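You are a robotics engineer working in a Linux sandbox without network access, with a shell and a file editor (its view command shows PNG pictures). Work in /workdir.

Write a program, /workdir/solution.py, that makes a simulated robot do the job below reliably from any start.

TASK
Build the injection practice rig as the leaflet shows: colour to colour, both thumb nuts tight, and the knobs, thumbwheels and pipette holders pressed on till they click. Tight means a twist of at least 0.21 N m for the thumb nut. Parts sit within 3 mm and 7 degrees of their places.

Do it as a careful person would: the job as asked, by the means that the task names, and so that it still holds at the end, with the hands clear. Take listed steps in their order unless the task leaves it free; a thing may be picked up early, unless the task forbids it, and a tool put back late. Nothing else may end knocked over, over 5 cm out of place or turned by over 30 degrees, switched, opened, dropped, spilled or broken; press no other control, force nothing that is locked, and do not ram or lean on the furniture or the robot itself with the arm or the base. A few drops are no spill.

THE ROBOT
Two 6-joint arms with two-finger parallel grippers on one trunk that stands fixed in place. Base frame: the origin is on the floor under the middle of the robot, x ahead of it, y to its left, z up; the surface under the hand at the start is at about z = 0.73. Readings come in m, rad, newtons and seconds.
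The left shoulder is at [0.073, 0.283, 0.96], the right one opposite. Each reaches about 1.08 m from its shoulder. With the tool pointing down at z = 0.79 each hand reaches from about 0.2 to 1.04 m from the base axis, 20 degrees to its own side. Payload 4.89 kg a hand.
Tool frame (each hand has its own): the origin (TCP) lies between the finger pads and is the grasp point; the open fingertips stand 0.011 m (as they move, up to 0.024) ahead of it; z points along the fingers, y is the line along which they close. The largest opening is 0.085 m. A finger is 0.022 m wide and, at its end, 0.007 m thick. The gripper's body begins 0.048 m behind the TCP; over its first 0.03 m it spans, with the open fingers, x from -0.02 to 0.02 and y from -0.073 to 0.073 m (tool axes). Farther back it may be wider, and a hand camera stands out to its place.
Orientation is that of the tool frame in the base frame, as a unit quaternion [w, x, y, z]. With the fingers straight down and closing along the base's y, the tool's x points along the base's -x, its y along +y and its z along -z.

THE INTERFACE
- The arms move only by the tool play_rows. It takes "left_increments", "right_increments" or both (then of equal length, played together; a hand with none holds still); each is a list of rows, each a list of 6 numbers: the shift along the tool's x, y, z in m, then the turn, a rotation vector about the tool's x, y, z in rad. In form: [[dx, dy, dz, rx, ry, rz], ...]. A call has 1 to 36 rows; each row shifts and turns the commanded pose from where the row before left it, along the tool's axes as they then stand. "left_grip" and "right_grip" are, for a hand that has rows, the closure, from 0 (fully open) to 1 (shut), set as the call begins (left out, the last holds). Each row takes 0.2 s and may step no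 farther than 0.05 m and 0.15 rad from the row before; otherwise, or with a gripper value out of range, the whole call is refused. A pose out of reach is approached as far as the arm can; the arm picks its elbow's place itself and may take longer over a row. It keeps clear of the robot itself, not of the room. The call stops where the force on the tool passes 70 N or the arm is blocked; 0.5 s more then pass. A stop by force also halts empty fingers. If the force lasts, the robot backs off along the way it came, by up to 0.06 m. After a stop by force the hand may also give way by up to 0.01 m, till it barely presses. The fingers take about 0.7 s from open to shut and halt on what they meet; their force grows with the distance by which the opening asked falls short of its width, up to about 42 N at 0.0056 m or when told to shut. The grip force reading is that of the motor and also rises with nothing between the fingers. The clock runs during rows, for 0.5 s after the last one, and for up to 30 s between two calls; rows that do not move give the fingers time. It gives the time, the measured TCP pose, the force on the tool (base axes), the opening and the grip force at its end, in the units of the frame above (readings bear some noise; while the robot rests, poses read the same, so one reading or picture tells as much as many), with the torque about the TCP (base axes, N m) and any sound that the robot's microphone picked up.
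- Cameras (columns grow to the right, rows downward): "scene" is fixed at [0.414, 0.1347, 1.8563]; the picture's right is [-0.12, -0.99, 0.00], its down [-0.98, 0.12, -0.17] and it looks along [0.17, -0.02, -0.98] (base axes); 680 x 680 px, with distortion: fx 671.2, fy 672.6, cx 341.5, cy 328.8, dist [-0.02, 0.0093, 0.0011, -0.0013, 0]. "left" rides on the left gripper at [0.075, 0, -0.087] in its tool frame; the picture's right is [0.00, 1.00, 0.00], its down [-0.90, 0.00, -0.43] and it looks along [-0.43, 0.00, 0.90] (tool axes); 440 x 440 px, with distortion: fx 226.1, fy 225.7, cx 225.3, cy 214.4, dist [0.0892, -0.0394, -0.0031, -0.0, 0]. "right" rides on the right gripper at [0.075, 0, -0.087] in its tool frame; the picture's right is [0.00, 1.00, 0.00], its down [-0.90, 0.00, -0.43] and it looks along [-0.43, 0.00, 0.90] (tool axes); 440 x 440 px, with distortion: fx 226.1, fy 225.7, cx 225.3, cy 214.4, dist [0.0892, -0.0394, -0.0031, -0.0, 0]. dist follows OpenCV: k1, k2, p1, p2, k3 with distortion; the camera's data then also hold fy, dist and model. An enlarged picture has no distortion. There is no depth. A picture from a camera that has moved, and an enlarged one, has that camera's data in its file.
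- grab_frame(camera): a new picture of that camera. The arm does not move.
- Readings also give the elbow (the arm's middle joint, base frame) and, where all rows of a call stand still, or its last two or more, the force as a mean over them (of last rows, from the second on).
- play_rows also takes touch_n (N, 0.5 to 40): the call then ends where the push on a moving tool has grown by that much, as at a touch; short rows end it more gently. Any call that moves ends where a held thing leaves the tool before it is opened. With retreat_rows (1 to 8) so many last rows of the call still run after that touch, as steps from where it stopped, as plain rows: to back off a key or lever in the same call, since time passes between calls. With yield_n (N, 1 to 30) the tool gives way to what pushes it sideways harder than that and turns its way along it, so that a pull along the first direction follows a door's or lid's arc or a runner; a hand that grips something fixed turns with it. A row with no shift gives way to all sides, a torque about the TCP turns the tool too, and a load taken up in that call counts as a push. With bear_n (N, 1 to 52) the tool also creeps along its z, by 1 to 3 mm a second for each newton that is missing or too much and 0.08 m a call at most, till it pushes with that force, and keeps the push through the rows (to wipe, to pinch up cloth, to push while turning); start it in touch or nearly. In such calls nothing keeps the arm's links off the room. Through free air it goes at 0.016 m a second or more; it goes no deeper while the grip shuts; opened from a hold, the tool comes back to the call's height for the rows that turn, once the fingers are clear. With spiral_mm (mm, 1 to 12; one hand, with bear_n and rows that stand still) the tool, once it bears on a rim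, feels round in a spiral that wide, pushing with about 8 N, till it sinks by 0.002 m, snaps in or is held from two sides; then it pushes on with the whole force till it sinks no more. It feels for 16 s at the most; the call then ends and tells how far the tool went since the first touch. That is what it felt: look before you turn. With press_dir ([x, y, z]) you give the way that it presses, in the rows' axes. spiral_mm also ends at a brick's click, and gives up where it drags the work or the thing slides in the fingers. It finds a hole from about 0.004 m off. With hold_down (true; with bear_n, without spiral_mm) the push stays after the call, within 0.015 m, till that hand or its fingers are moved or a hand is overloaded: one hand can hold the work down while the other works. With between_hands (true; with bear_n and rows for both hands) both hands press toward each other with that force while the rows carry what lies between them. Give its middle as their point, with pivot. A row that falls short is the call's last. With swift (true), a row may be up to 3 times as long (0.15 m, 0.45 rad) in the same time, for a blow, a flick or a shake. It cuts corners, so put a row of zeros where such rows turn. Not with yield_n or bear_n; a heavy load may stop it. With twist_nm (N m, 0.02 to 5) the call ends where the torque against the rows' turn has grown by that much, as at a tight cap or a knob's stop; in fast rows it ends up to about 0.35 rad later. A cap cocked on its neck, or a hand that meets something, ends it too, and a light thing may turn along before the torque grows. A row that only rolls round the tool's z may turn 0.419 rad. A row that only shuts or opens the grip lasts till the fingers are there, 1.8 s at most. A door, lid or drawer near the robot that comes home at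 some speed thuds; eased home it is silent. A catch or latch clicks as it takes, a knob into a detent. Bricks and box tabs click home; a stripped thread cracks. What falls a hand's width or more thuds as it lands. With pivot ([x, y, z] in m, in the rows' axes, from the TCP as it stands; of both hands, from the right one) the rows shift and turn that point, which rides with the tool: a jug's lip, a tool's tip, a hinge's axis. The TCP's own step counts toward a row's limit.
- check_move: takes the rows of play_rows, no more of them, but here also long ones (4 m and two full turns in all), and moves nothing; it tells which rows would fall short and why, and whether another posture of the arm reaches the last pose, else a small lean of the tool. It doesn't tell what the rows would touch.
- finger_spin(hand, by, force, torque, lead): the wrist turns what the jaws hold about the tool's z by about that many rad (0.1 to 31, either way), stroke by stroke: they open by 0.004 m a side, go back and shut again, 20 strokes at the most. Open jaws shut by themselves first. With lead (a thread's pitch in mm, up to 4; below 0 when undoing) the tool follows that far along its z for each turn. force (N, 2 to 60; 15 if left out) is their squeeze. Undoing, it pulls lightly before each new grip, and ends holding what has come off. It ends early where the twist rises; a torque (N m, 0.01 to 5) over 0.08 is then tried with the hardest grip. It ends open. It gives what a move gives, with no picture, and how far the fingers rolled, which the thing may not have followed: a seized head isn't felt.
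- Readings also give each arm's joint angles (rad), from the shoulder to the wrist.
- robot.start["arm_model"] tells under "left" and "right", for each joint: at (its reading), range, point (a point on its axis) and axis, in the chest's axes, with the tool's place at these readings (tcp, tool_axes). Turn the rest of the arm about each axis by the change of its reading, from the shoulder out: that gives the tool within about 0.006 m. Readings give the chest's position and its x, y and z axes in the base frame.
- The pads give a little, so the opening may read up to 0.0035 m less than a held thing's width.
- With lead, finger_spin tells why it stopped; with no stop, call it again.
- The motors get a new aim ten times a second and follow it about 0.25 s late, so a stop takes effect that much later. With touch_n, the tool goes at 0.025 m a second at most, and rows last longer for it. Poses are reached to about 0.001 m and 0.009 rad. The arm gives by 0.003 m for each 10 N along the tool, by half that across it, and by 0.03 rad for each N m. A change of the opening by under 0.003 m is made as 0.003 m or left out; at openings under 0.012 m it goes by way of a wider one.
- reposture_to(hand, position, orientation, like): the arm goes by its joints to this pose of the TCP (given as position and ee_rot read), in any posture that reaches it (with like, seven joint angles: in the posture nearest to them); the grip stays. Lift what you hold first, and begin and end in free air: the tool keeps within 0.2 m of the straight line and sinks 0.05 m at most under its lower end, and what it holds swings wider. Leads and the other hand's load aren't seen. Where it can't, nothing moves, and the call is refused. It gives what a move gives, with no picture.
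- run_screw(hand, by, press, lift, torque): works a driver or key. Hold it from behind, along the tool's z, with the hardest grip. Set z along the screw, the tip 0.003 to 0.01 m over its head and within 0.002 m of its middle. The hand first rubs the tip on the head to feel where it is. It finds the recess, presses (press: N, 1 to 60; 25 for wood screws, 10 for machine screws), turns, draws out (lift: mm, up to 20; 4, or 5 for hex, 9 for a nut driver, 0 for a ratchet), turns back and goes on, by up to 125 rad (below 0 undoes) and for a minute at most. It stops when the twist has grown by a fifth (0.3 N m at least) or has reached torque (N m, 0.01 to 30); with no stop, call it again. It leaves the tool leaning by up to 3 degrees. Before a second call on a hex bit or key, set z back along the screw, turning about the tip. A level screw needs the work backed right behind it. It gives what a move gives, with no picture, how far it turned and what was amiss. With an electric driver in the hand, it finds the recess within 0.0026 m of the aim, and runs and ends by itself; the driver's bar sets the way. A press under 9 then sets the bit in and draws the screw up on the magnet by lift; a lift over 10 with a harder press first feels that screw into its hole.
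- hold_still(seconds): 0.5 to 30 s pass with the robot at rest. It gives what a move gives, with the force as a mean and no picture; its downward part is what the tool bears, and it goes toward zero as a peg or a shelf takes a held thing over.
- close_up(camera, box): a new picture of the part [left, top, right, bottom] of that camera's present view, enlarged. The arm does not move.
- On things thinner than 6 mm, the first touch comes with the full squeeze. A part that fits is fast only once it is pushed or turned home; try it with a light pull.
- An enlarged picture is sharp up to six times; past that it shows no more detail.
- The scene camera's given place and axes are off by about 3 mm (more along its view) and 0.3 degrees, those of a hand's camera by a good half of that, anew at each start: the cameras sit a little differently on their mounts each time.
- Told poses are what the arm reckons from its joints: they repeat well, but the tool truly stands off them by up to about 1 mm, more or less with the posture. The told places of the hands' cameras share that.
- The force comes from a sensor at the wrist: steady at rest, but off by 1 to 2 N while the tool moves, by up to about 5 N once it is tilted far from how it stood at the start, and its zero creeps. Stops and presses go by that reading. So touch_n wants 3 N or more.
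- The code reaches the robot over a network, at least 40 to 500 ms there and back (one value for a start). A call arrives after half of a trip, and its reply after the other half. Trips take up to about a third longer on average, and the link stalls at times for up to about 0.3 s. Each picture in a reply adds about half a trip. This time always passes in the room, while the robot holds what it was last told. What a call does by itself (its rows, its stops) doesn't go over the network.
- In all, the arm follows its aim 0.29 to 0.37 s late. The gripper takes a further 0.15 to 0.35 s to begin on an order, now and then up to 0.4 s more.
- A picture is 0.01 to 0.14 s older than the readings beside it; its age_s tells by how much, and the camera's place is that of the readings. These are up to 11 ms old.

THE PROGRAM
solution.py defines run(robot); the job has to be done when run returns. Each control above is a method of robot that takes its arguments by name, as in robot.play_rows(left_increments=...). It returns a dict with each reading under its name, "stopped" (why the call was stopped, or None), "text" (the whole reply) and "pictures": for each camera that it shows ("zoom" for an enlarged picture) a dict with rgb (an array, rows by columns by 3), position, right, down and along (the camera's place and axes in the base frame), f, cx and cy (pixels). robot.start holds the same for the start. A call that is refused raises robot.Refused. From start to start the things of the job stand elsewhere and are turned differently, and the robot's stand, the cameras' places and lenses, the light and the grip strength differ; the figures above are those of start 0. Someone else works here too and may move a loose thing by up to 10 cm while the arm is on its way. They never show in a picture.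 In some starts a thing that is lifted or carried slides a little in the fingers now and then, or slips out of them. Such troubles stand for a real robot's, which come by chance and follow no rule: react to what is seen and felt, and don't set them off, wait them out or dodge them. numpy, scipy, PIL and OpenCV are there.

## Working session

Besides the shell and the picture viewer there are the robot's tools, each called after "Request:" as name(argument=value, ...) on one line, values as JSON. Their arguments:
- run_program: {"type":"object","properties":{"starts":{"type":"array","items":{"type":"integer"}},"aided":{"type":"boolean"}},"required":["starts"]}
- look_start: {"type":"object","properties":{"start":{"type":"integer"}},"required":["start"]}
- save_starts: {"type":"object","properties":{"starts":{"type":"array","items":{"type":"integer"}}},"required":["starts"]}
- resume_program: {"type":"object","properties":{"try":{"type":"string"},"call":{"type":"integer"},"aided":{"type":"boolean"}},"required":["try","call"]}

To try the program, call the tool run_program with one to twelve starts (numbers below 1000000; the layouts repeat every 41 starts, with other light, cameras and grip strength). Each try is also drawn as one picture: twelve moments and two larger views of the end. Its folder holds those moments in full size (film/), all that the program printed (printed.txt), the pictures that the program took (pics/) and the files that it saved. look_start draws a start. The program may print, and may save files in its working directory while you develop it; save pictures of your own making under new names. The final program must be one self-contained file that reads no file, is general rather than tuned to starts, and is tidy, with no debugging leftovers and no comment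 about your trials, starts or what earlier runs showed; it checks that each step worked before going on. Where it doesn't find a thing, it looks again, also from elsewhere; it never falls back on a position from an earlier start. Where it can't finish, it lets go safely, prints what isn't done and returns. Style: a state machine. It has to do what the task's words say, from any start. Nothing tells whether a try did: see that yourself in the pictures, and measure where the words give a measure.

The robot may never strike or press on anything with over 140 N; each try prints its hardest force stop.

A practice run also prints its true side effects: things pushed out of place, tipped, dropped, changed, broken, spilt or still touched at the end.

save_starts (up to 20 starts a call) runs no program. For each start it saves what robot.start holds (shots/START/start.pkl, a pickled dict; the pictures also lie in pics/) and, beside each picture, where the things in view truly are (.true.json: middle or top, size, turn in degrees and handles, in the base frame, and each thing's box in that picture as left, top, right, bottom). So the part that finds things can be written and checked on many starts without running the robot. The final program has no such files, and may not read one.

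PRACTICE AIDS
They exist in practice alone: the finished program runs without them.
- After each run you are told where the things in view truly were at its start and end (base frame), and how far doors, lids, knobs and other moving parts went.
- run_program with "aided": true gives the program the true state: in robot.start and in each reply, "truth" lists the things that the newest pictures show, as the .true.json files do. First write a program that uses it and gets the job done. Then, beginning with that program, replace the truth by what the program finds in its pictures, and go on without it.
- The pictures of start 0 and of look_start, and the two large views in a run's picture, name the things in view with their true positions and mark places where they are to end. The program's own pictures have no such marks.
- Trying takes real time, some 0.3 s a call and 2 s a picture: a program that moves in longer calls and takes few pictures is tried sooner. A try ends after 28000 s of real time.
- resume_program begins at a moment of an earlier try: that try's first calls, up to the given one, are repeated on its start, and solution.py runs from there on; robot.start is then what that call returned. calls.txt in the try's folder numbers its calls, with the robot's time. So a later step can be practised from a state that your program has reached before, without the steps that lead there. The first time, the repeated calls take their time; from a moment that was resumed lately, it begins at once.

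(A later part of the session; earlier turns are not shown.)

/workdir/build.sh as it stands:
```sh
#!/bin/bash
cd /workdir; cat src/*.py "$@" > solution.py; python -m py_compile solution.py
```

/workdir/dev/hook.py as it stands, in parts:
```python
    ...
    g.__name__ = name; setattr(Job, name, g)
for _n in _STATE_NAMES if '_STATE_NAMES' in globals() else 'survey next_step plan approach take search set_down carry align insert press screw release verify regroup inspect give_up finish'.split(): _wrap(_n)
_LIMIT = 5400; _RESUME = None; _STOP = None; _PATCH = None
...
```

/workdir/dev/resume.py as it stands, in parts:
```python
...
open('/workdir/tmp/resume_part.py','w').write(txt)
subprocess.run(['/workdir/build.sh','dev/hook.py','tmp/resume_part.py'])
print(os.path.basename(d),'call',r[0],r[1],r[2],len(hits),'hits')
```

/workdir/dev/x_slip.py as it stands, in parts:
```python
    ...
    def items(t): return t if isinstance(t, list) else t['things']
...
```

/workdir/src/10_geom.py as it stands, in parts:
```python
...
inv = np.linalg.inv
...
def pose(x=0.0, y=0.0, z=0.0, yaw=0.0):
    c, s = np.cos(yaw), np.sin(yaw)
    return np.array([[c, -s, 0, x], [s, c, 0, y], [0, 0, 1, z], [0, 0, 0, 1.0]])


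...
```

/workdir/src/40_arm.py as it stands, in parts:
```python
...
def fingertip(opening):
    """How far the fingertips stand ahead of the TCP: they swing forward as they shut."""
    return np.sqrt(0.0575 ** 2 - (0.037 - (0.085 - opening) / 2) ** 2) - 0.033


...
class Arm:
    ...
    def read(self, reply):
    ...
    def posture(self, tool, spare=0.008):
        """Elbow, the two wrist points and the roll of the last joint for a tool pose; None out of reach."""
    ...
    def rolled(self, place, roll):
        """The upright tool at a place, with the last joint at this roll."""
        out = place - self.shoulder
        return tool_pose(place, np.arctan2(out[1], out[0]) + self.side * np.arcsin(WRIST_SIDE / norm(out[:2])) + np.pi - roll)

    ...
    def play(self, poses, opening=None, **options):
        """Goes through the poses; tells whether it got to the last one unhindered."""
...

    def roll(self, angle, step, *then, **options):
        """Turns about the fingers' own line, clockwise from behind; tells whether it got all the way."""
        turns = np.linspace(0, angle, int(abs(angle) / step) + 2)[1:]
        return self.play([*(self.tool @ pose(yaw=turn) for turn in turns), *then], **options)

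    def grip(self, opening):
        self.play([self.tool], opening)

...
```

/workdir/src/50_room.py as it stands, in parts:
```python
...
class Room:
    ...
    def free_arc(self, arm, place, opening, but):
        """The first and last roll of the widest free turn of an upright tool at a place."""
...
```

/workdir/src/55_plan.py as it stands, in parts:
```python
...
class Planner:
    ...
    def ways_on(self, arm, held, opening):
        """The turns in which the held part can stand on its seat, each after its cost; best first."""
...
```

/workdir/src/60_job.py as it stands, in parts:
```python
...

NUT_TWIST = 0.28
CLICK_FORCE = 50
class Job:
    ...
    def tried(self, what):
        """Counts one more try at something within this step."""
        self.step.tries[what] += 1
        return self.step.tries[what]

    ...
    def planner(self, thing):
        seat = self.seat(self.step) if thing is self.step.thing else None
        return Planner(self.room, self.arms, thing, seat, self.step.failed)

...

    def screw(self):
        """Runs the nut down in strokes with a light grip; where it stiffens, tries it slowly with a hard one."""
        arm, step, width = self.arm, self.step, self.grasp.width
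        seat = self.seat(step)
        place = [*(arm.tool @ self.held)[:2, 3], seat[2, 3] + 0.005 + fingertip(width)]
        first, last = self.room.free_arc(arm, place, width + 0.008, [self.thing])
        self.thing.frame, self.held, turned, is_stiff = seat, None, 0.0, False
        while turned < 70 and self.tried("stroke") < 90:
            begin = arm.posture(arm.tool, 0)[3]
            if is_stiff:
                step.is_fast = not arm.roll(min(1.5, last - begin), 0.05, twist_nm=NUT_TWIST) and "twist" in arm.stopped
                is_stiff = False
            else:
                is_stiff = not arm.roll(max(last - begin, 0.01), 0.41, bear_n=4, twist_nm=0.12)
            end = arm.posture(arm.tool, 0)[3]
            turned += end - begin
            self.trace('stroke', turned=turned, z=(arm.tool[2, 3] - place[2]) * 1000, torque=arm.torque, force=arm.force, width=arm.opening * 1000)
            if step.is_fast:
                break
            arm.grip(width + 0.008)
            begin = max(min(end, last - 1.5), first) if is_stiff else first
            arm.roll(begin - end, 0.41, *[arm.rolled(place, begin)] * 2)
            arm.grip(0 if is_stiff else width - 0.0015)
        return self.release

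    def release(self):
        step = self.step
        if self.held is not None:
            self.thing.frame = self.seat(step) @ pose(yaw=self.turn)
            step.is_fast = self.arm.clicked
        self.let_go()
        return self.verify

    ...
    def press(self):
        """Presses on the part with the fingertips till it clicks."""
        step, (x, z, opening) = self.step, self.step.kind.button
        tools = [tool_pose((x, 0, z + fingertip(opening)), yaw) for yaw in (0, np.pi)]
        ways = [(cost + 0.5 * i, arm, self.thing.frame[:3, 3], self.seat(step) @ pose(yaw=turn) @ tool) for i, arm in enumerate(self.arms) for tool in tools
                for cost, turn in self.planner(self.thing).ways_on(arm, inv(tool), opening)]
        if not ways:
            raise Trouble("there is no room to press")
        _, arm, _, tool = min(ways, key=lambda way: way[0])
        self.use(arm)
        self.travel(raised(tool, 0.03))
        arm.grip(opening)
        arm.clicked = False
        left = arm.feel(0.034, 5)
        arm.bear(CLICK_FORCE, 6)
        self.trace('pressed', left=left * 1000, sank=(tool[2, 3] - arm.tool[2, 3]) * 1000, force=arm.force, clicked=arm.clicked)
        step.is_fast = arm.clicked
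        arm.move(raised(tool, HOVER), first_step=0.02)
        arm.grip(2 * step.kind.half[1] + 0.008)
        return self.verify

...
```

```bash
cd /workdir && cat src/55_plan.py src/35_find.py; ls runs | tail; grep -n "stroke\|!!" runs/019_start3/trace.txt | head -60 | cut -c1-200
```

```text
# ---------------------------------------------------------------- choosing how to take a part

HOVER = 0.05
TILTS = np.arange(-45, 66, 5) * DEG
QUARTERS = np.arange(4) * np.pi / 2


class Pinch:
    """Two opposite sides of a part, as a frame in it whose y runs from the one to the other and whose z is about up."""

    def __init__(self, kind, turn):
        self.frame = pose(*kind.shape.middle) @ turn
        self.half = norm(turn[:3, :3].T * kind.half, axis=1).round(5)
        self.width = 2 * self.half[1]
        self.touched = tuple((np.abs(turn[2, :3]) * kind.half[2] if kind.is_round else self.half).round(5))
        if kind.is_round and abs(turn[2, 1]) > 0.5:
            self.width = kind.shape.skin[:, 2].max() + 0.0007
            self.frame[2, 3] = self.width / 2
        self.is_upright = turn[2, 2] > 0.5
        self.deepest = kind.shape.middle[2] - kind.grip if self.is_upright else min(self.half[2] - 0.002, 0.01)

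    @classmethod
    def all_of(cls, kind, frame):
        """The pinches that a part offers as it lies."""
        up = frame[2, :3]
        first = np.arctan2(up[1], up[0]) if kind.is_round else 0
        turns = [pose(yaw=first + yaw) for yaw in (np.arange(0, 360, 15) * DEG if kind.is_round else QUARTERS)]
        turns += [pose(yaw=first) @ twist([0, 0, 0, roll, 0, 0]) for roll in QUARTERS[1::2]]
        turns = [turn @ pitch(quarter) for turn in turns for quarter in QUARTERS]
        return [cls(kind, turn) for turn in turns if up @ turn[:3, 2] > 0.55 and abs(up @ turn[:3, 1]) < 0.68]


@functools.lru_cache(maxsize=None)
def pinching_tool(width, touched, tilt, shift, depth):
    """The tool in a pinch's frame, with the fingertips' lower corner so deep; and how far the pads then reach over the part."""
    tool = DOWN @ pitch(tilt)
    corner = np.array([-0.011 * np.sign(tilt), 0, fingertip(width)])
    tool[:3, 3] = shift - apply(tool, corner * (min(0.7, 2 * abs(tilt)), 1, 1))[0], 0, -depth - apply(tool, corner)[2]
    face = apply(inv(tool), np.array(list(itertools.product(np.linspace(-1, 1, 13), [0], np.linspace(-1, 1, 5)))) * touched)
    return tool, np.minimum(0.011 - np.abs(face[:, 0]), corner[2] - face[:, 2]).max()


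class Grasp:
    """A way to take a part: the tool in its frame, the opening and the direction for coming in, and where it is to be put."""

    def __init__(self, arm, pinch, tool, skew, opening):
        self.arm, self.pinch, self.width, self.opening = arm, pinch, pinch.width, min(opening, FULL_OPENING)
        self.tool = pinch.frame @ about(tool[:3, 3] + fingertip(pinch.width) * tool[:3, 2], pose(yaw=skew)) @ tool
        self.held = inv(pinch.frame @ tool)
        self.way = self.spot = None

    def turn_in_part(self, angle):
        self.pinch.frame, self.tool = pose(yaw=angle) @ self.pinch.frame, pose(yaw=angle) @ self.tool
        self.held = self.held @ pose(yaw=-angle)

    def backed(self, frame, distance):
        return pose(*(distance * self.way)) @ frame @ self.tool


def crowding(gap):
    return 1 - min(gap, 0.008) / 0.008


class Planner:
    """Finds a grasp that brings a part straight to its seat, or else to a free spot where it lies better."""

    def __init__(self, room, arms, thing, seat=None, failed=()):
        self.room, self.arms, self.thing, self.kind, self.seat, self.failed = room, arms, thing, thing.kind, seat, failed

    def way_in(self, grasp, frame):
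        """How crowded it is round a grasp, and the direction from which the hand comes; None if it cannot get there."""
        tool = frame @ grasp.tool

        def gap(shift):
            return self.room.clearance(grasp.arm, pose(*shift) @ tool, grasp.opening, [self.thing])

        if gap(0 * UP) > 0.0005:
            steep = UP - tool[:3, 1] * tool[2, 1]
            for way in (steep / norm(steep), -tool[:3, 2]):
                least = min(gap(way * distance) for distance in (0.005, 0.025, HOVER))
                if least > 0.0005:
                    return crowding(least), way
        return None

    def ways_on(self, arm, held, opening):
        """The turns in which the held part can stand on its seat, each after its cost; best first."""
        kind, ways = self.kind, []
        first = yaw_of(self.seat) - tool_angles(self.seat @ inv(held))[0]
        for turn in first + np.arange(0, 360, 15) * DEG if kind.is_round else (0,):
            tool = raised(self.seat, kind.spare + 0.001) @ pose(yaw=turn) @ inv(held)
            gaps = (self.room.clearance(arm, raised(tool, height), opening, [self.thing]) for height in (0, 0.007, kind.depth + 0.03))
            if next(gaps) > 0 and (gap := min(gaps)) > 0.001:
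                ways.append((crowding(gap) + 0.1 * abs(arm.posture(tool)[3]), turn))
        return sorted(ways)

    def choices(self, frame, purpose, limit):
        """The grasps that cost less than the limit for a purpose, cheapest first, whether there is room for them or not."""
        kind, priced = self.kind, []
        ways = itertools.product((0, -0.005, 0.005, -0.01, 0.01, -0.02, 0.02), (0, 0.003, 0.007, 0.013),
                                 (0,) if kind.is_round else np.array([0, -10, 10, -20, 20]) * DEG, (0.014, 0.007))
        ways = [(25 * abs(shift) + 40 * rise + 3 * abs(skew) + 25 * (0.014 - room), shift, rise, skew, room)
                for shift, rise, skew, room in ways]
        for pinch, tilt in itertools.product(Pinch.all_of(kind, frame), TILTS):
            hand = frame @ pinch.frame @ pitch(-tilt)
            price = 0.5 * lean_of(hand) + abs(hand[2, 1]) + 5 * abs(pinch.width - 2 * kind.half[:2].min())
            price += sum(apart(hand, tool) < 0.05 and norm(untwist(inv(hand @ DOWN) @ tool)[3:]) < 0.4 for tool in self.failed)
            if lean_of(hand) > 66 * DEG or price + purpose(pinch, tilt, 0, 0) > limit:
                continue
            for cost, shift, rise, skew, room in ways:
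                tool, bite = pinching_tool(pinch.width, pinch.touched, tilt, shift, pinch.deepest - rise)
                span = pinch.width / np.cos(skew) + 0.022 * abs(np.tan(skew))
                cost += price + purpose(pinch, tilt, shift, skew) + 80 * max(0.008 - bite, 0)
                if bite > 0.003 and span + 0.006 < FULL_OPENING and cost < limit:
                    priced += [(cost + 0.2 * i, arm, pinch, tool, skew, span + room) for i, arm in enumerate(self.arms)]
        return sorted(priced, key=lambda choice: choice[0])

    def grasps(self, frame, purpose, sequel, limit):
        """The grasps for which there is room, about best first; sequel gives the cost of what follows."""
        ready = []
        for number, (cost, *choice) in enumerate(self.choices(frame, purpose, limit)):
            while ready and ready[0][0] < cost + 0.3:
                yield heapq.heappop(ready)[2]
            grasp = Grasp(*choice)
            found = self.way_in(grasp, frame)
            if found and hand_shape(round(grasp.width / MM) + 4).distance(apply(grasp.held, self.kind.shape.skin)) > 0:
                cost += found[0] + sequel(grasp) + 0.05 * abs(grasp.arm.posture(frame @ grasp.tool)[3])
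                grasp.way = found[1]
                if cost < np.inf:
                    heapq.heappush(ready, (cost, number, grasp))
        yield from (grasp for _, _, grasp in sorted(ready))

    def direct(self, frame, limit=1.3):
        """A grasp with which the part can go straight onto its seat."""
        costs = {}

        def purpose(pinch, tilt, shift, skew):
            suits = pinch.is_upright and abs(tilt) <= self.kind.slant and not skew and not (shift and self.kind is NUT)
            return abs(tilt) if suits else np.inf

        def sequel(grasp):
            key = grasp.arm, *grasp.held[:3, 2 * self.kind.is_round:].round(5).ravel()
            if key not in costs:
                ways = [(0, 0)] if self.seat is None else self.ways_on(grasp.arm, grasp.held, grasp.width + 0.008)
                costs[key] = ways[0][0] if ways else np.inf
            return costs[key]

        return next(self.grasps(frame, purpose, sequel, limit), None)

    def lie(self, grasp, is_turning):
        """The part as it would lie on the bench's origin after this grasp: as it was, or rolled by a quarter turn."""
        turn = grasp.pinch.frame
        if is_turning:
            turn = turn @ pitch(-np.sign(turn[:3, 0] @ grasp.tool[:3, 2]) * np.pi / 2)
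        lie = upended(self.kind.up if turn[2, 2] > 0.5 else turn[:3, 2]) @ pose(*-self.kind.shape.middle)
        return raised(lie, BENCH_Z - apply(lie, self.kind.shape.skin)[:, 2].min())

    def shifting(self, frame, is_turning, limit=3):
        """Grasps that can put the part down elsewhere: as it lies, or rolled by a quarter turn towards upright."""
        def purpose(pinch, tilt, *_):
            if not is_turning:
                return 0.5 * abs(tilt) + 0.5 * (1 - pinch.frame[2, 2]) - 0.5 * (1 - round(frame[2, 2]))
            after, rise = tilt - np.sign(tilt) * np.pi / 2, -np.sign(tilt) * pinch.frame[2, 0] - pinch.frame[2, 2]
            if rise > 0.5 and TILTS[0] - 0.01 < after < TILTS[-1] + 0.01:
                return 2 * abs(max(tilt, after) - 55 * DEG) + 0.15 * pinch.half[0] / pinch.half[2] - 0.5 * abs(tilt)
            return np.inf

        def sequel(grasp):
            hand = apply(self.lie(grasp, is_turning) @ inv(grasp.held), hand_shape(round(grasp.width / MM)).skin)
            return 0 if hand[:, 2].min() > BENCH_Z + 0.0015 else np.inf

        return self.grasps(frame, purpose, sequel, limit)

    def is_handy(self, frame):
        """Whether the next move would be an easy one for a part that lay so."""
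        if frame[2, 2] > 0.5:
            slacks = (pose(0.008, 0, 0, 0.1), pose(-0.004, 0.007), pose(-0.004, -0.007, 0, -0.1))
            return all(self.direct(about(frame[:3, 3], slack) @ frame, 0.8) for slack in slacks)
        return next(self.shifting(frame, True, 1.3), None) is not None

    def free_spot(self, grasp, is_turning=False):
        """A clear place on the bench, roomy and near, where this grasp can put the part and the next one can take it."""
        room, lie, now = self.room, self.lie(grasp, is_turning), self.thing.frame @ inv(grasp.held)
        size = norm(apply(lie, self.kind.shape.skin)[:, :2], axis=1).max()
        wanted = size + (0.03 if lie[2, 2] > 0.5 and not is_turning else 0.08)
        places = []
        for x, y in itertools.product(np.arange(0.08, 0.5, 0.03), np.arange(0.04, 0.66, 0.03)):
            place = apply(room.bench, [(x, y, 0.002)])
            gap = min(room.to_things(place, [self.thing], wanted), room.to_fixtures(place), x - 0.02)
            if gap > min(size, 0.045) + 0.01:
                places.append((norm(place[0, :2] - now[:2, 3]) - 20 * gap, *place[0, :2]))
        facing = tool_angles(now)[0] - tool_angles(lie @ inv(grasp.held))[0]
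        spots = (pose(x, y, 0, facing + turn * DEG) @ lie for _, x, y in sorted(places)[:60]
                 for turn in (0, 40, -40, 80, -80, 130, -130, 180))
        skin = apply(grasp.held, self.kind.shape.skin)
        spots = (spot for spot in spots if all(room.clearance(grasp.arm, raised(spot @ inv(grasp.held), height), grasp.width + 0.012,
                                                              [self.thing], skin) > 0.005 for height in (0, HOVER)))
        return next(filter(self.is_handy, itertools.islice(spots, 0, 120, 3)), None)

    def relay(self):
        """A grasp and a spot that leave the part nearer to upright, or at least easier to take."""
        frame = self.thing.frame
        for is_turning in (True, False) if frame[2, 2] < 0.7 else (False,):
            for grasp in itertools.islice(self.shifting(frame, is_turning), 0, 24, 4):
                grasp.spot = self.free_spot(grasp, is_turning)
                if grasp.spot is not None:
                    return grasp
        return None


# ---------------------------------------------------------------- finding parts

LEVEL = (3, 3, 0.01, 0.01, 0.01, 10)
ANYHOW = (3, 3, 3, 10, 10, 10)


def best_first(matches):
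    return sorted(matches, key=lambda m: -m.evidence)


def refined(views, kind, frame, spread, known, reaches=(3.5, 2.5, 1.7, 1.2, 0.8, 0.6)):
    """The match that a fit from this pose comes to; the spread is meant along the base's axes."""
    shape, centre = kind.shape, apply(frame, kind.shape.middle)
    near = [(other, place) for other, place in known if norm(place[:2, 3] - centre[:2]) < other.reach + shape.reach + 0.06]
    scale = kind.cell / 0.0015
    return Match(views, shape, fit(views, shape, frame, spread, np.multiply(reaches, scale), near, pose(*centre)), near, max(0.7, reaches[-1] * scale))


def level_matches(views, kind, frames, known):
    """Fits that keep the height and the lean of these poses, also from the turns in which the kind looks much the same."""
    return best_first(refined(views, kind, frame @ pose(yaw=turn), LEVEL, known) for frame in frames for turn in kind.doubles)


def find_bench(views):
    frames = Layer(views, (0.55, 0.15, BENCH_Z), 0.8, BENCH.cell).search(BENCH, 1, np.arange(-20, 20, 0.7) * DEG)
    return fit(views, BENCH.shape, frames[0], (10, 10, 0.1, 0.01, 0.01, 1), (10, 6, 4, 4))


def find_leaflet(views, bench):
    layer = Layer(views, apply(bench, [0.58, 0.37, LEAFLET.face]), 0.15, LEAFLET.cell)
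    frames = [fit(views, LEAFLET.shape, frame @ pose(y=slide), (5, 20, 0.1, 0.01, 0.01, 1), (12, 6, 4, 4))
              for frame in layer.search(LEAFLET, 8, yaw_of(bench) + np.arange(-18, 18, 0.7) * DEG) for slide in (-0.016, 0, 0.016)]
    return max(frames, key=lambda frame: Match(views, LEAFLET.shape, frame, reach=4).merit)


class Survey:
    """Views of a stretch of the bench, in which things that stand upright are sought."""

    def __init__(self, views, middle, half):
        self.views, self.middle, self.half, self.layers = views, middle, half, {}

    def matches(self, kind, count, known):
        layer = Layer(self.views, (*self.middle[:2], BENCH_Z + kind.face), self.half, kind.cell)
        return level_matches(self.views, kind, self.layers.setdefault((kind.face, kind.cell), layer).search(kind, count), known)

    def best(self, kind, known=()):
        match = self.matches(kind, 4, known)[0]
        if match.merit < 0.4:
            raise Trouble(f"the {kind.name} is not in sight")
        return match.frame


def find_racked(views, kind, rack):
    """The pose of a pipette holder on one end of the rack."""
    ends = [rack @ pose(yaw=flip) @ pose(-0.097, 0, 0.06) for flip in (0, np.pi)]
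    frames = [frame @ pitch(5 * DEG) for end in ends for frame in
              Layer(views, apply(end, kind.face * UP), 0.04, kind.cell).search(kind, 2, yaw_of(end) + np.arange(-15, 16, 5) * DEG)]
    return best_first(refined(views, kind, frame, (3, 3, 2, 2, 2, 5), ()) for frame in frames)[0].frame


def find_held(views, kind, tool, held):
    """The match for a part in the fingers: either about as it was taken, or slid down between them."""
    ranked = []
    for slide in (0, 0.003, 0.006, 0.009, 0.012, 0.015):
        spread = (0.3, 0.5, 2, 0.5, 2, 0.5) if slide else (1.5, 0.5, 0.2, 0.5, 0.7, 0.5)
        match = Match(views, kind.shape, fit(views, kind.shape, raised(tool @ held, -slide), spread, (2, 1.2, 0.7, 0.5, 0.4), (), tool), (), 0.4)
        aside = norm(match.centre[:2] - apply(tool @ held, kind.shape.middle)[:2])
        ranked.append((match.merit - 0.04 * bool(slide) - 0.01 * (aside / MM) ** 2, match))
    return max(ranked, key=lambda pair: pair[0])[1]


def settled(views, kind, match, known):
    """A match's pose, laid exactly flat where it nearly is so. A riser is the same either way up."""
    middle, frame = kind.shape.middle, match.frame
    if kind is RISER and frame[2, 2] < 0:
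        frame = frame @ about(middle, DOWN)
    up = frame[2, :3]
    flat = up * (1, 1, 0) if kind.is_round and abs(up[2]) < 0.5 else np.round(up)
    if up @ flat < np.cos(4 * DEG) * norm(flat):
        return frame
    level = about(match.centre, upended(frame[:3, :3] @ flat)) @ frame
    height = apply(level, kind.shape.skin)[:, 2].min() - BENCH_Z
    if height < 0.003:
        level = refined(views, kind, raised(level, -height), LEVEL, known)
    else:
        level = refined(views, kind, level, (3, 3, 3, 0.01, 0.01, 10), known)
    return level.frame if level.merit > match.merit - 0.04 else frame


def find_near(views, kind, frame, half, known, count=1):
    """Matches for a thing that lies as it did, but may have been shifted and turned."""
    centre = apply(frame, kind.shape.middle)
    found = Pile(views, kind.shape, centre, half, known).search([(frame[2, :3], centre[2])], 45, count)
    return level_matches(views, kind, [frame, *distinct(kind, found, count + 1, 1)], known)


def find_anyhow(views, kind, middle, half, known, guesses=()):
    """Matches for a thing that may lie in any way on the bench or on the known things, or stand upright at any height."""
    pile = Pile(views, kind.shape, middle, half, known)
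    lies = [(UP, BENCH_Z + level * pile.cell) for level in range(4, len(pile.maps) - 4, 2)]
    for lean in np.arange(0, 181, 15) * DEG:
        count = 1 if kind.is_round else max(1, 4 * round(6 * np.sin(lean)))
        lies += [(np.array(up), None) for up in around(np.sin(lean), np.cos(lean), count)]
    frames = [*guesses, *distinct(kind, pile.search(lies, 30, 2), 32, 6 if half > 0.03 else 20)]
    matches = best_first(refined(views, kind, frame, ANYHOW, known) for frame in frames)
    flips = np.c_[np.zeros((5, 3)), [(180, 0, 0), (0, 180, 0), (0, 0, 180), (90, 0, 0), (-90, 0, 0)]] * DEG
    jolts = np.vstack([np.eye(6), -np.eye(6)]) * np.repeat([0.005, 0.3], 3)
    for changes, count in ((flips, 3), (jolts, 2), (flips, 1)):
        frames = [match.frame @ about(kind.shape.middle, twist(change)) for match in matches[:count] for change in changes]
        matches = best_first(matches + [refined(views, kind, frame, ANYHOW, known) for frame in frames])
    return matches


def distinct(kind, frames, count, each):
    """The first few poses that differ from each other, with at most so many at each place."""
    kept = []
    for frame in frames:
        centre = apply(frame, kind.shape.middle)
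        near = [np.diag(frame[:3, :3].T @ other[:3, :3]) for other, place in kept if norm(centre - place) < 0.012]
        if len(near) < each and all((same[2] if kind.is_round else np.abs(same).min()) < 0.93 for same in near):
            kept.append((frame, centre))
        if len(kept) == count:
            break
    return [frame for frame, _ in kept]
016_start0
016_start1
016_start2
016_start3
017_start11
017_start5
017_start7
017_start9
018_start3
019_start3
85:   75 stroke turned=2.90 z=4.47 torque=[0.06 0.03 0.00] force=[-3.4 1.9 4.7] width=29.20
86:   76 stroke turned=8.71 z=-2.63 torque=[0.02 0.03 0.00] force=[-4.8 -0.5 2.9] width=29.50
87:   77 stroke turned=14.52 z=-2.73 torque=[0.22 0.08 0.00] force=[-4.9 -0.8 2.8] width=29.20
88:   78 stroke turned=20.32 z=-3.13 torque=[0.15 0.20 0.00] force=[-3.1 0.8 3.5] width=29.20
89:   79 stroke turned=26.13 z=-3.13 torque=[0.06 -0.06 -0.01] force=[-0.6 -0.9 2.1] width=29.50
90:   80 stroke turned=31.93 z=-1.03 torque=[0.09 0.03 -0.02] force=[-3.4 -2.6 5.0] width=29.50
91:   81 stroke turned=37.73 z=-3.03 torque=[-0.06 0.00 0.05] force=[-4.8 -2.7 4.6] width=29.20
92:      !! call 237: stopped in row 3 (left hand): the torque grew by the amount asked []
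93:   82 stroke turned=38.09 z=-1.53 torque=[-0.02 0.23 -0.18] force=[0.60 0.20 0.90] width=29.50
94:      !! call 241: stopped in row 6 (left hand): the torque grew by the amount asked []
95:   83 stroke turned=38.31 z=0.37 torque=[0.01 -0.04 -0.32] force=[-1.2 -0.6 0.2] width=29.50
96:      !! call 245: stopped in row 2 (left hand): the torque grew by the amount asked []
97:   84 stroke turned=38.34 z=0.27 torque=[0.03 -0.04 -0.33] force=[-0.10 -0.30 0.10] width=29.20
98:      !! call 249: stopped in row 3 (left hand): the torque grew by the amount asked []
99:   85 stroke turned=38.37 z=0.27 torque=[0.01 -0.03 -0.37] force=[0.10 0.20 0.20] width=29.50
100:      !! call 253: stopped in row 2 (left hand): the torque grew by the amount asked []
101:   86 stroke turned=38.45 z=-0.13 torque=[-0.03 0.03 -0.24] force=[0.00 -0.10 0.30] width=29.50
102:      !! call 257: stopped in row 2 (left hand): the torque grew by the amount asked []
103:   87 stroke turned=38.47 z=0.07 torque=[0.06 0.03 -0.35] force=[0.30 -0.60 -0.50] width=29.50
104:      !! call 261: stopped in row 2 (left hand): the torque grew by the amount asked []
105:   88 stroke turned=38.61 z=-0.73 torque=[0.01 -0.12 -0.10] force=[0.60 -0.30 0.50] width=29.50
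106:      !! call 265: stopped in row 3 (left hand): the torque grew by the amount asked []
107:   89 stroke turned=38.63 z=0.17 torque=[0.12 -0.01 -0.26] force=[-0.2 -1.2 0.5] width=29.50
108:      !! call 269: stopped in row 2 (left hand): the torque grew by the amount asked []
109:   90 stroke turned=38.77 z=-0.53 torque=[-0.16 -0.02 -0.24] force=[0.2 1.1 -1.5] width=29.50
110:      !! call 273: stopped in row 3 (left hand): the torque grew by the amount asked []
111:   91 stroke turned=38.80 z=0.57 torque=[0.04 0.16 -0.38] force=[1.7 -0.1 -0.4] width=29.50
112:      !! call 277: stopped in row 3 (left hand): the torque grew by the amount asked []
113:   92 stroke turned=39.01 z=-0.43 torque=[0.01 -0.06 -0.08] force=[-0.10 0.10 0.00] width=29.50
114:      !! call 281: stopped in row 3 (left hand): the torque grew by the amount asked []
115:   93 stroke turned=39.02 z=0.67 torque=[-0.06 0.01 -0.24] force=[0.40 0.50 -0.60] width=29.50
116:      !! call 285: stopped in row 3 (left hand): the torque grew by the amount asked []
117:   94 stroke turned=39.27 z=-1.43 torque=[-0.05 0.00 -0.10] force=[0.00 0.10 0.20] width=29.50
118:      !! call 289: stopped in row 2 (left hand): the torque grew by the amount asked []
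119:   95 stroke turned=39.28 z=-0.23 torque=[0.00 0.00 -0.18] force=[-0.20 -0.30 -0.30] width=29.50
120:      !! call 293: stopped in row 3 (left hand): the torque grew by the amount asked []
121:   96 stroke turned=39.56 z=-1.23 torque=[0.17 0.00 -0.21] force=[1.0 -1.1 -0.7] width=29.50
122:      !! call 297: stopped in row 2 (left hand): the torque grew by the amount asked []
123:   97 stroke turned=39.57 z=-0.33 torque=[0.06 -0.04 -0.25] force=[-0.30 -0.40 -0.20] width=29.50
124:      !! call 301: stopped in row 3 (left hand): the torque grew by the amount asked []
125:   98 stroke turned=39.78 z=-0.83 torque=[0.05 -0.04 -0.11] force=[-0.20 -0.70 0.40] width=29.50
126:      !! call 305: stopped in row 2 (left hand): the torque grew by the amount asked []
127:   99 stroke turned=39.79 z=0.17 torque=[0.03 -0.01 -0.23] force=[-0.30 -0.60 0.20] width=29.50
128:      !! call 309: stopped in row 2 (left hand): the torque grew by the amount asked []
129:  100 stroke turned=40.01 z=-0.83 torque=[0.05 0.12 -0.10] force=[1.4 0.1 -0.3] width=29.50
130:      !! call 313: stopped in row 2 (left hand): the torque grew by the amount asked []
131:  101 stroke turned=40.02 z=0.17 torque=[-0.02 -0.04 -0.21] force=[-1.1 -0.1 0.8] width=29.50
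132:      !! call 317: stopped in row 3 (left hand): the torque grew by the amount asked []
133:  102 stroke turned=40.30 z=-1.53 torque=[-0.01 -0.06 -0.21] force=[-0.50 0.20 0.30] width=29.50
134:      !! call 321: stopped in row 2 (left hand): the torque grew by the amount asked []
135:  103 stroke turned=40.32 z=0.77 torque=[0.02 -0.07 -0.25] force=[-0.30 -1.00 0.40] width=29.50
136:      !! call 325: stopped in row 2 (left hand): the torque grew by the amount asked []
137:  104 stroke turned=40.53 z=-1.23 torque=[-0.02 0.02 -0.08] force=[0.60 0.40 -0.10] width=29.50
138:      !! call 329: stopped in row 2 (left hand): the torque grew by the amount asked []
139:  105 stroke turned=40.54 z=-0.43 torque=[0.00 -0.04 -0.23] force=[0.00 0.10 -0.80] width=29.50
140:      !! call 333: stopped in row 3 (left hand): the torque grew by the amount asked []
141:  106 stroke turned=40.76 z=-1.13 torque=[-0.03 0.07 -0.09] force=[0.30 0.50 -0.80] width=29.50
142:      !! call 337: stopped in row 2 (left hand): the torque grew by the amount asked []
143:  107 stroke turned=40.77 z=0.77 torque=[0.00 -0.02 -0.23] force=[-0.40 -0.40 0.60] width=29.50
144:      !! call 341: stopped in row 3 (left hand): the torque grew by the amount asked []
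```

```bash
cd /workdir && grep -h "^23[6-9]\|^24[0-5]" runs/019_start3/moves.txt | cut -c1-330; ls runs/019_start3 | grep -v jpg; grep -l finger_spin runs/*/calls.txt; grep -h -i "spin\|rolled\|twist" runs/*/printed.txt runs/*/trace.txt 2>/dev/null | grep -v "torque grew" | cut -c1-400 | head -20
```

```text
236 left 1 {'left_grip': 0.6705744431418523} [0.7803, 0.2837, 0.8393] [0.001, 0.993, -0.122, 0.002] [-1.3, -5.3, 0.0] 0.0295 507.3 None
237 left 15 {'bear_n': 4, 'twist_nm': 0.12} [0.7802, 0.2835, 0.8388] [0.001, 0.955, -0.297, 0.002] [0.6, 0.2, 0.9] 0.0295 508.4 stopped in row 3 (left hand): the torque grew by the amount asked; the commanded pose is now the measured one
238 left 1 {'left_grip': 0.5592028135990621} [0.7802, 0.2834, 0.8388] [0.001, 0.962, -0.275, 0.002] [-0.5, -1.0, -0.3] 0.0376 510.5 None
239 left 3 {} [0.7811, 0.2843, 0.8407] [0.001, 0.955, -0.296, 0.003] [0.2, 0.2, -0.3] 0.0376 511.8 None
240 left 1 {'left_grip': 1.0} [0.7805, 0.2833, 0.8408] [0.001, 0.955, -0.296, 0.002] [-2.2, -3.0, 1.4] 0.0295 513.4 None
241 left 31 {'twist_nm': 0.28} [0.7803, 0.2833, 0.8407] [0.002, 0.916, -0.4, 0.002] [-1.2, -0.6, 0.2] 0.0295 515.9 stopped in row 6 (left hand): the torque grew by the amount asked; the commanded pose is now the measured one
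242 left 1 {'left_grip': 0.5592028135990621} [0.7803, 0.2833, 0.8407] [0.002, 0.919, -0.395, 0.002] [-0.1, 0.5, 0.0] 0.0376 517.8 None
243 left 4 {} [0.7812, 0.2842, 0.8408] [-0.001, 0.993, -0.119, -0.002] [-0.1, -0.5, -0.5] 0.0376 519.3 None
244 left 1 {'left_grip': 0.6705744431418523} [0.7805, 0.2837, 0.8409] [0.0, 0.993, -0.119, -0.002] [-0.5, -0.5, 2.5] 0.0292 520.7 None
245 left 15 {'bear_n': 4, 'twist_nm': 0.12} [0.7805, 0.2837, 0.8406] [0.001, 0.991, -0.134, -0.002] [-0.1, -0.3, 0.1] 0.0292 521.6 stopped in row 2 (left hand): the torque grew by the amount asked; the commanded pose is now the measured one
calls.txt
film
film.png
moves.txt
pics
printed.txt
solution.py
states.txt
trace.txt
runs/014_start4/calls.txt
   90 spun force=[0.10 0.00 -0.80] sank=2.60 text=0]] | fingers rolled: 17.104 | strokes: 6
   91 spun force=[1.20 0.40 -0.60] sank=4.60 text=0]] | fingers rolled: 15.708 | strokes: 6
      !! call 232 finger_spin: the twist at the wrist rose to the torque asked for []
   92 spun force=[0.90 0.40 -0.90] sank=4.70 text=0]] | fingers rolled: 4.835 | strokes: 4 | stopped: the twist at the wrist rose to the torque asked for
  101 spun force=[0.70 1.10 -1.00] sank=3.80 text=0]] | fingers rolled: 17.453 | strokes: 7
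  102 spun force=[0.60 0.20 -0.70] sank=5.70 text=0]] | fingers rolled: 15.708 | strokes: 6
      !! call 250 finger_spin: the twist at the wrist rose to the torque asked for []
  103 spun force=[1.20 -0.40 -0.90] sank=6.20 text=0]] | fingers rolled: 4.817 | strokes: 4 | stopped: the twist at the wrist rose to the torque asked for
```

```bash
cd /workdir && cat > tmp/exp_nut.py <<'EOF'

def run(robot):
    class R: pass
    r = robot.start
    def step(a, n=1, still=2, **k):
        r = robot.play_rows(left_increments=[[0,0,0,0,0,a]]*n + [[0]*6]*still, **k)
        w,x,y,z = r['left_ee_rot']
        print(f"{a*n:+.3f} yaw {2*np.arctan2(y,x):.3f} tz {r['left_ft_torque'][2]:.3f} w {r['left_width']} g {r['left_gripper_force']} t {r['t']}", r['stopped'] or '', [l for l in r['text'].split('\n') if 'heard' in l] or '')
    step(0)
    for i in range(14): step(0.03)
    step(0, left_grip=0.55)
    step(-0.1, 4)
    step(0, left_grip=1.0)
    for i in range(4): step(0.01)
    for i in range(8): step(-0.02)
EOF
./build.sh tmp/exp_nut.py
```

```text
(no output)
```

Request:
resume_program(try="019_start3", call=240, aided=true)

```text
start 3: the program ran to its end; ended at 556 s after 30 calls; force stops 0; side effects: icsi nut1 is still touched; picture: runs/020_start3/film.png
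truly, at the start (base frame, m): injection rig base middle [0.748, 0.143, 0.776], turned -91.0 degrees; riser block middle [0.724, 0.38, 0.737], turned -168.0 degrees; teal coarse drive middle [1.055, 0.401, 0.745], turned 66.0 degrees; fine drive middle [0.823, 0.362, 0.739], turned 69.0 degrees; gold holder arm middle [0.582, 0.305, 0.74], turned -52.0 degrees; teal injector barrel middle [0.859, 0.443, 0.757], turned 53.0 degrees; riser block middle [0.622, 0.104, 0.737], turned -102.0 degrees; red coarse drive middle [0.686, -0.088, 0.745], turned -12.0 degrees; fine drive middle [0.879, -0.159, 0.739], turned -85.0 degrees; gold holder arm middle [0.72, -0.197, 0.74], turned -85.0 degrees; red injector barrel middle [0.759, -0.05, 0.757], turned 74.0 degrees; round stage insert middle [0.763, 0.488, 0.737], turned -30.0 degrees; practice dish middle [0.807, -0.112, 0.736], turned -58.0 degrees; thumb nut middle [0.608, 0.173, 0.738], turned -174.0 degrees; blue drive knob middle [0.671, 0.523, 0.739], turned -157.0 degrees; black injector thumbwheel middle [0.842, 0.516, 0.738], turned 167.0 degrees
truly, at the end (base frame, m): injection rig base middle [0.748, 0.144, 0.776], turned -91.0 degrees; riser block middle [0.781, 0.273, 0.753], turned -91.0 degrees; teal coarse drive middle [0.763, 0.275, 0.775], turned -91.0 degrees; fine drive middle [0.78, 0.273, 0.791], turned -91.0 degrees; gold holder arm middle [0.78, 0.263, 0.81], turned -92.0 degrees; teal injector barrel middle [0.859, 0.443, 0.757], turned 53.0 degrees; riser block middle [0.775, 0.013, 0.753], turned 89.0 degrees; red coarse drive middle [0.759, 0.012, 0.775], turned -91.0 degrees; fine drive middle [0.775, 0.013, 0.791], turned 89.0 degrees; gold holder arm middle [0.776, 0.024, 0.81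], turned 89.0 degrees; red injector barrel middle [0.759, -0.05, 0.757], turned 74.0 degrees; round stage insert middle [0.778, 0.143, 0.756], turned -108.0 degrees; practice dish middle [0.779, 0.143, 0.765], turned -81.0 degrees; blue drive knob middle [0.671, 0.523, 0.739], turned -157.0 degrees; black injector thumbwheel middle [0.842, 0.516, 0.738], turned 167.0 degrees; teal pipette holder middle [0.905, 0.265, 0.783], turned -92.0 degrees
+0.000 yaw -0.601 tz -0.040 w 0.0295 g 41.9 t 514.8  
+0.030 yaw -0.630 tz 0.150 w 0.0295 g 42.0 t 516.1  
+0.030 yaw -0.656 tz 0.120 w 0.0295 g 42.7 t 517.5  
+0.030 yaw -0.688 tz 0.150 w 0.0295 g 42.1 t 518.9  
+0.030 yaw -0.718 tz 0.170 w 0.0295 g 41.9 t 520.3  
+0.030 yaw -0.745 tz 0.170 w 0.0295 g 41.6 t 521.6  
+0.030 yaw -0.773 tz 0.220 w 0.0295 g 42.3 t 523.0  
+0.030 yaw -0.804 tz 0.270 w 0.0295 g 41.3 t 524.4  
+0.030 yaw -0.830 tz 0.250 w 0.0295 g 41.9 t 525.8  
+0.030 yaw -0.865 tz 0.290 w 0.0295 g 42.0 t 527.1  
+0.030 yaw -0.892 tz 0.310 w 0.0295 g 42.2 t 528.5  
+0.030 yaw -0.925 tz 0.390 w 0.0295 g 42.0 t 529.9  
+0.030 yaw -0.950 tz 0.350 w 0.0295 g 41.6 t 531.2  
+0.030 yaw -0.983 tz 0.340 w 0.0295 g 41.4 t 532.6  
+0.030 yaw -1.012 tz 0.380 w 0.0295 g 42.2 t 534.0  
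+0.000 yaw -1.022 tz -0.030 w 0.0383 g 0.0 t 535.6  
-0.400 yaw -0.624 tz -0.020 w 0.0383 g 0.1 t 537.5  
+0.000 yaw -0.624 tz 0.070 w 0.0301 g 41.8 t 539.3  
+0.010 yaw -0.628 tz 0.130 w 0.0301 g 41.6 t 540.6  
+0.010 yaw -0.639 tz 0.160 w 0.0301 g 41.8 t 542.0  
+0.010 yaw -0.645 tz 0.220 w 0.0301 g 41.7 t 543.4  
+0.010 yaw -0.654 tz 0.240 w 0.0301 g 41.8 t 544.7  
-0.020 yaw -0.651 tz -0.230 w 0.0301 g 42.1 t 546.1  
-0.020 yaw -0.633 tz -0.240 w 0.0301 g 41.9 t 547.5  
-0.020 yaw -0.614 tz -0.260 w 0.0301 g 41.7 t 548.8  
-0.020 yaw -0.595 tz -0.340 w 0.0301 g 41.7 t 550.2  
-0.020 yaw -0.574 tz -0.270 w 0.0301 g 41.2 t 551.5  
-0.020 yaw -0.553 tz -0.250 w 0.0301 g 41.2 t 552.9  
-0.020 yaw -0.532 tz -0.270 w 0.0295 g 41.4 t 554.3  
-0.020 yaw -0.509 tz -0.130 w 0.0295 g 42.0 t 555.7
```

```bash
cd /workdir && cat > tmp/exp_nut.py <<'EOF'

def run(robot):
    def nut():
        t = robot.close_up(camera='left', box=[100,100,340,340])['truth']
        t = t['things'] if isinstance(t, dict) else t
        return [{k: v for k, v in q.items() if k not in ('name','box','size')} for q in t if 'nut' in str(q.get('name', q))]
    def step(a, n=1, still=2, **k):
        r = robot.play_rows(left_increments=[[0,0,0,0,0,a]]*n + [[0]*6]*still, **k)
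        w,x,y,z = r['left_ee_rot']
        print(f"{a*n:+.3f} yaw {np.degrees(2*np.arctan2(y,x)):.1f} tz {r['left_ft_torque'][2]:.3f} w {r['left_width']}", (r['stopped'] or '')[:18], [l for l in r['text'].split('\n') if 'heard' in l] or '', str(nut())[:110])
    step(0)
    for i in range(7): step(0.05, 2)
    step(0, left_grip=0.55)
    step(-0.1, 4)
    step(0, left_grip=1.0)
    for i in range(3): step(-0.05)
    step(0, left_grip=0.55)
    step(0, left_grip=1.0)
    step(0.05, 30, 0, twist_nm=0.28)
    step(0, left_grip=0.55)
EOF
./build.sh tmp/exp_nut.py
```

```text
(no output)
```

Request:
resume_program(try="019_start3", call=240, aided=true)

```text
start 3: the program ran to its end; ended at 545 s after 36 calls; force stops 0; side effects: none; picture: runs/021_start3/film.png
truly, at the start (base frame, m): injection rig base middle [0.748, 0.143, 0.776], turned -91.0 degrees; riser block middle [0.724, 0.38, 0.737], turned -168.0 degrees; teal coarse drive middle [1.055, 0.401, 0.745], turned 66.0 degrees; fine drive middle [0.823, 0.362, 0.739], turned 69.0 degrees; gold holder arm middle [0.582, 0.305, 0.74], turned -52.0 degrees; teal injector barrel middle [0.859, 0.443, 0.757], turned 53.0 degrees; riser block middle [0.622, 0.104, 0.737], turned -102.0 degrees; red coarse drive middle [0.686, -0.088, 0.745], turned -12.0 degrees; fine drive middle [0.879, -0.159, 0.739], turned -85.0 degrees; gold holder arm middle [0.72, -0.197, 0.74], turned -85.0 degrees; red injector barrel middle [0.759, -0.05, 0.757], turned 74.0 degrees; round stage insert middle [0.763, 0.488, 0.737], turned -30.0 degrees; practice dish middle [0.807, -0.112, 0.736], turned -58.0 degrees; thumb nut middle [0.608, 0.173, 0.738], turned -174.0 degrees; blue drive knob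 middle [0.671, 0.523, 0.739], turned -157.0 degrees; black injector thumbwheel middle [0.842, 0.516, 0.738], turned 167.0 degrees
truly, at the end (base frame, m): injection rig base middle [0.748, 0.144, 0.776], turned -91.0 degrees; riser block middle [0.781, 0.273, 0.753], turned -91.0 degrees; teal coarse drive middle [0.763, 0.275, 0.775], turned -91.0 degrees; fine drive middle [0.78, 0.273, 0.791], turned -91.0 degrees; gold holder arm middle [0.78, 0.263, 0.81], turned -92.0 degrees; teal injector barrel middle [0.859, 0.443, 0.757], turned 53.0 degrees; red coarse drive middle [0.759, 0.012, 0.775], turned -91.0 degrees; fine drive middle [0.775, 0.013, 0.791], turned 89.0 degrees; gold holder arm middle [0.776, 0.024, 0.81], turned 89.0 degrees; red injector barrel middle [0.759, -0.05, 0.757], turned 74.0 degrees; round stage insert middle [0.778, 0.143, 0.756], turned -108.0 degrees; practice dish middle [0.779, 0.143, 0.765], turned -81.0 degrees; thumb nut middle [0.78, 0.283, 0.82], turned -180.0 degrees; blue drive knob middle [0.671, 0.523, 0.739], turned -157.0 degrees; black injector thumbwheel middle [0.842, 0.516, 0.738], turned 167.0 degrees; teal pipette holder middle [0.905, 0.265, 0.783], turned -92.0 degrees
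+0.000 yaw -34.4 tz -0.040 w 0.0295   [{'centre': [0.78, 0.283, 0.82], 'yaw': -167.0, 'tilt': 0, 'foot_top_z': [0.812, 0.828]}]
+0.100 yaw -39.9 tz 0.130 w 0.0295   [{'centre': [0.78, 0.283, 0.82], 'yaw': -173.0, 'tilt': 0, 'foot_top_z': [0.812, 0.828]}]
+0.100 yaw -45.5 tz 0.270 w 0.0295   [{'centre': [0.78, 0.283, 0.82], 'yaw': -178.0, 'tilt': 0, 'foot_top_z': [0.812, 0.828]}]
+0.100 yaw -50.9 tz 0.320 w 0.0295   [{'centre': [0.78, 0.283, 0.82], 'yaw': 176.0, 'tilt': 0, 'foot_top_z': [0.812, 0.828]}]
+0.100 yaw -56.6 tz 0.390 w 0.0295   [{'centre': [0.78, 0.283, 0.82], 'yaw': 173.0, 'tilt': 0, 'foot_top_z': [0.812, 0.828]}]
+0.100 yaw -62.6 tz 0.300 w 0.0295   [{'centre': [0.78, 0.283, 0.82], 'yaw': 172.0, 'tilt': 0, 'foot_top_z': [0.812, 0.828]}]
+0.100 yaw -68.2 tz 0.290 w 0.0301   [{'centre': [0.78, 0.283, 0.82], 'yaw': 172.0, 'tilt': 0, 'foot_top_z': [0.812, 0.828]}]
+0.100 yaw -74.2 tz 0.180 w 0.0295   [{'centre': [0.78, 0.283, 0.82], 'yaw': 172.0, 'tilt': 0, 'foot_top_z': [0.812, 0.828]}]
+0.000 yaw -74.3 tz -0.040 w 0.0389   [{'centre': [0.78, 0.283, 0.82], 'yaw': 172.0, 'tilt': 0, 'foot_top_z': [0.812, 0.828]}]
-0.400 yaw -51.8 tz -0.030 w 0.0389   [{'centre': [0.78, 0.283, 0.82], 'yaw': 172.0, 'tilt': 0, 'foot_top_z': [0.812, 0.828]}]
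+0.000 yaw -52.0 tz -0.040 w 0.0295   [{'centre': [0.78, 0.283, 0.82], 'yaw': 172.0, 'tilt': 0, 'foot_top_z': [0.812, 0.828]}]
-0.050 yaw -49.4 tz -0.340 w 0.0295   [{'centre': [0.78, 0.283, 0.82], 'yaw': 174.0, 'tilt': 0, 'foot_top_z': [0.812, 0.828]}]
-0.050 yaw -46.9 tz -0.260 w 0.0295   [{'centre': [0.78, 0.283, 0.82], 'yaw': 176.0, 'tilt': 0, 'foot_top_z': [0.812, 0.828]}]
-0.050 yaw -43.6 tz -0.300 w 0.0295   [{'centre': [0.78, 0.283, 0.82], 'yaw': 179.0, 'tilt': 0, 'foot_top_z': [0.812, 0.828]}]
+0.000 yaw -43.0 tz -0.030 w 0.0383   [{'centre': [0.78, 0.283, 0.82], 'yaw': 179.0, 'tilt': 0, 'foot_top_z': [0.812, 0.828]}]
+0.000 yaw -43.1 tz -0.070 w 0.0295   [{'centre': [0.78, 0.283, 0.82], 'yaw': 179.0, 'tilt': 0, 'foot_top_z': [0.812, 0.828]}]
+1.500 yaw -45.5 tz -0.350 w 0.0295 stopped in row 3 (  [{'centre': [0.78, 0.283, 0.82], 'yaw': 180.0, 'tilt': 0, 'foot_top_z': [0.812, 0.828]}]
+0.000 yaw -44.8 tz -0.040 w 0.0383   [{'centre': [0.78, 0.283, 0.82], 'yaw': -180.0, 'tilt': 0, 'foot_top_z': [0.812, 0.828]}]
```

```bash
cd /workdir && cat dev/ed.py && python - <<'EOF'
import re
p='src/60_job.py'; s=open(p).read()
a=s.index('    def screw(self):'); b=s.index('    def release(self):')
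s=s[:a]+'''    def screw(self):
        """Runs the nut down in strokes with a light grip, till it stiffens."""
        arm, width, seat = self.arm, self.grasp.width, self.seat(self.step)
        place = [*(arm.tool if self.held is None else arm.tool @ self.held)[:2, 3], seat[2, 3] + 0.005 + fingertip(width)]
        first, last = self.room.free_arc(arm, place, width + 0.008, [self.thing])
        self.thing.frame, self.held, turned = seat, None, 0.0
        while turned < 70 and self.tried("stroke") < 90:
            begin = arm.posture(arm.tool, 0)[3]
            is_stiff = not arm.roll(max(last - begin, 0.01), bear_n=4, twist_nm=0.12)
            end = arm.posture(arm.tool, 0)[3]
            turned += end - begin
            self.trace('stroke', turned=turned, z=(arm.tool[2, 3] - place[2]) * 1000, torque=arm.torque[2])
            arm.grip(width + 0.008)
            begin = max(min(end, last - 0.7), first) if is_stiff else first
            arm.roll(begin - end, *[arm.rolled(place, begin)] * 2)
            if is_stiff:
                return self.tighten
            arm.grip(width - 0.0015)
        return self.release

    def tighten(self):
        """Turns the nut on in small steps with the hardest grip; two readings of the twist must show it tight."""
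        arm, zero, twists = self.arm, self.arm.torque[2], [0, 0]
        arm.grip(0)
        while len(twists) < 16 and twists[-2] < NUT_TWIST + 0.08:
            arm.play([arm.tool @ pose(yaw=0.05)] * 3)
            twists = sorted([*twists, arm.torque[2] - zero])
        self.step.is_fast = twists[-2] > NUT_TWIST + 0.04
        self.trace('tighten', twists=np.array(twists[2:]) * 100)
        return self.release if self.step.is_fast else self.screw

'''+s[b:]
s=s.replace('NUT_TWIST = 0.28','NUT_TWIST = 0.21')
s=s.replace('''        ways = [(cost + 0.5 * i, arm, self.thing.frame[:3, 3], self.seat(step) @ pose(yaw=turn) @ tool) for i, arm in enumerate(self.arms) for tool in tools
                for cost, turn in self.planner(self.thing).ways_on(arm, inv(tool), opening)]''','''        ways = [(cost + 0.5 * i, arm, self.seat(step) @ pose(yaw=turn) @ tool) for i, arm in enumerate(self.arms)
                for tool in tools for cost, turn in self.planner(self.thing).ways_on(arm, inv(tool), opening)]''')
s=s.replace("_, arm, _, tool = min(ways","_, arm, tool = min(ways")
open(p,'w').write(s)
p='src/40_arm.py'; s=open(p).read()
s=s.replace('def roll(self, angle, step, *then, **options):','def roll(self, angle, *then, **options):').replace('int(abs(angle) / step) + 2','int(abs(angle) / 0.41) + 2')
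open(p,'w').write(s)
p='dev/hook.py'; s=open(p).read()
s=s.replace("press screw release","press screw tighten release")
open(p,'w').write(s)
EOF
python dev/resume.py 019_start3 plan thumb_nut
```

```text
def sub(f,a,b):
    f='/workdir/'+f; s=open(f).read(); assert a in s,(f,a); open(f,'w').write(s.replace(a,b))
def between(f,a,b,new):
    f='/workdir/'+f; s=open(f).read(); i=s.index(a); j=s.index(b,i+1) if b else len(s); open(f,'w').write(s[:i]+new+s[j:])
019_start3 call 198 plan thumb_nut_on_the_teal_side 1 hits
```

Request:
resume_program(try="019_start3", call=198, aided=true)

```text
start 3: the program ran to its end; ended at 1589 s after 424 calls; force stops 0; side effects: icsi holder1 is still touched; picture: runs/022_start3/film.png
truly, at the start (base frame, m): injection rig base middle [0.748, 0.143, 0.776], turned -91.0 degrees; riser block middle [0.724, 0.38, 0.737], turned -168.0 degrees; teal coarse drive middle [1.055, 0.401, 0.745], turned 66.0 degrees; fine drive middle [0.823, 0.362, 0.739], turned 69.0 degrees; gold holder arm middle [0.582, 0.305, 0.74], turned -52.0 degrees; teal injector barrel middle [0.859, 0.443, 0.757], turned 53.0 degrees; riser block middle [0.622, 0.104, 0.737], turned -102.0 degrees; red coarse drive middle [0.686, -0.088, 0.745], turned -12.0 degrees; fine drive middle [0.879, -0.159, 0.739], turned -85.0 degrees; gold holder arm middle [0.72, -0.197, 0.74], turned -85.0 degrees; red injector barrel middle [0.759, -0.05, 0.757], turned 74.0 degrees; round stage insert middle [0.763, 0.488, 0.737], turned -30.0 degrees; practice dish middle [0.807, -0.112, 0.736], turned -58.0 degrees; thumb nut middle [0.608, 0.173, 0.738], turned -174.0 degrees; blue drive knob middle [0.671, 0.523, 0.739], turned -157.0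 degrees; black injector thumbwheel middle [0.842, 0.516, 0.738], turned 167.0 degrees
truly, at the end (base frame, m): injection rig base middle [0.746, 0.144, 0.776], turned -90.0 degrees; riser block middle [0.776, 0.274, 0.753], turned -90.0 degrees; teal coarse drive middle [0.758, 0.276, 0.775], turned -90.0 degrees; fine drive middle [0.776, 0.274, 0.791], turned -90.0 degrees; gold holder arm middle [0.776, 0.264, 0.81], turned -91.0 degrees; teal injector barrel middle [0.859, 0.443, 0.757], turned 53.0 degrees; riser block middle [0.775, 0.015, 0.753], turned 90.0 degrees; red coarse drive middle [0.759, 0.013, 0.775], turned -90.0 degrees; fine drive middle [0.775, 0.015, 0.791], turned 90.0 degrees; gold holder arm middle [0.776, 0.025, 0.81], turned 90.0 degrees; red injector barrel middle [0.759, -0.05, 0.757], turned 74.0 degrees; round stage insert middle [0.776, 0.144, 0.756], turned -107.0 degrees; practice dish middle [0.777, 0.144, 0.765], turned -80.0 degrees; thumb nut middle [0.776, 0.284, 0.82], turned 177.0 degrees; blue drive knob middle [0.74, 0.285, 0.791], turned 22.0 degrees; black injector thumbwheel middle [0.842, 0.516, 0.738], turned 167.0 degrees
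```

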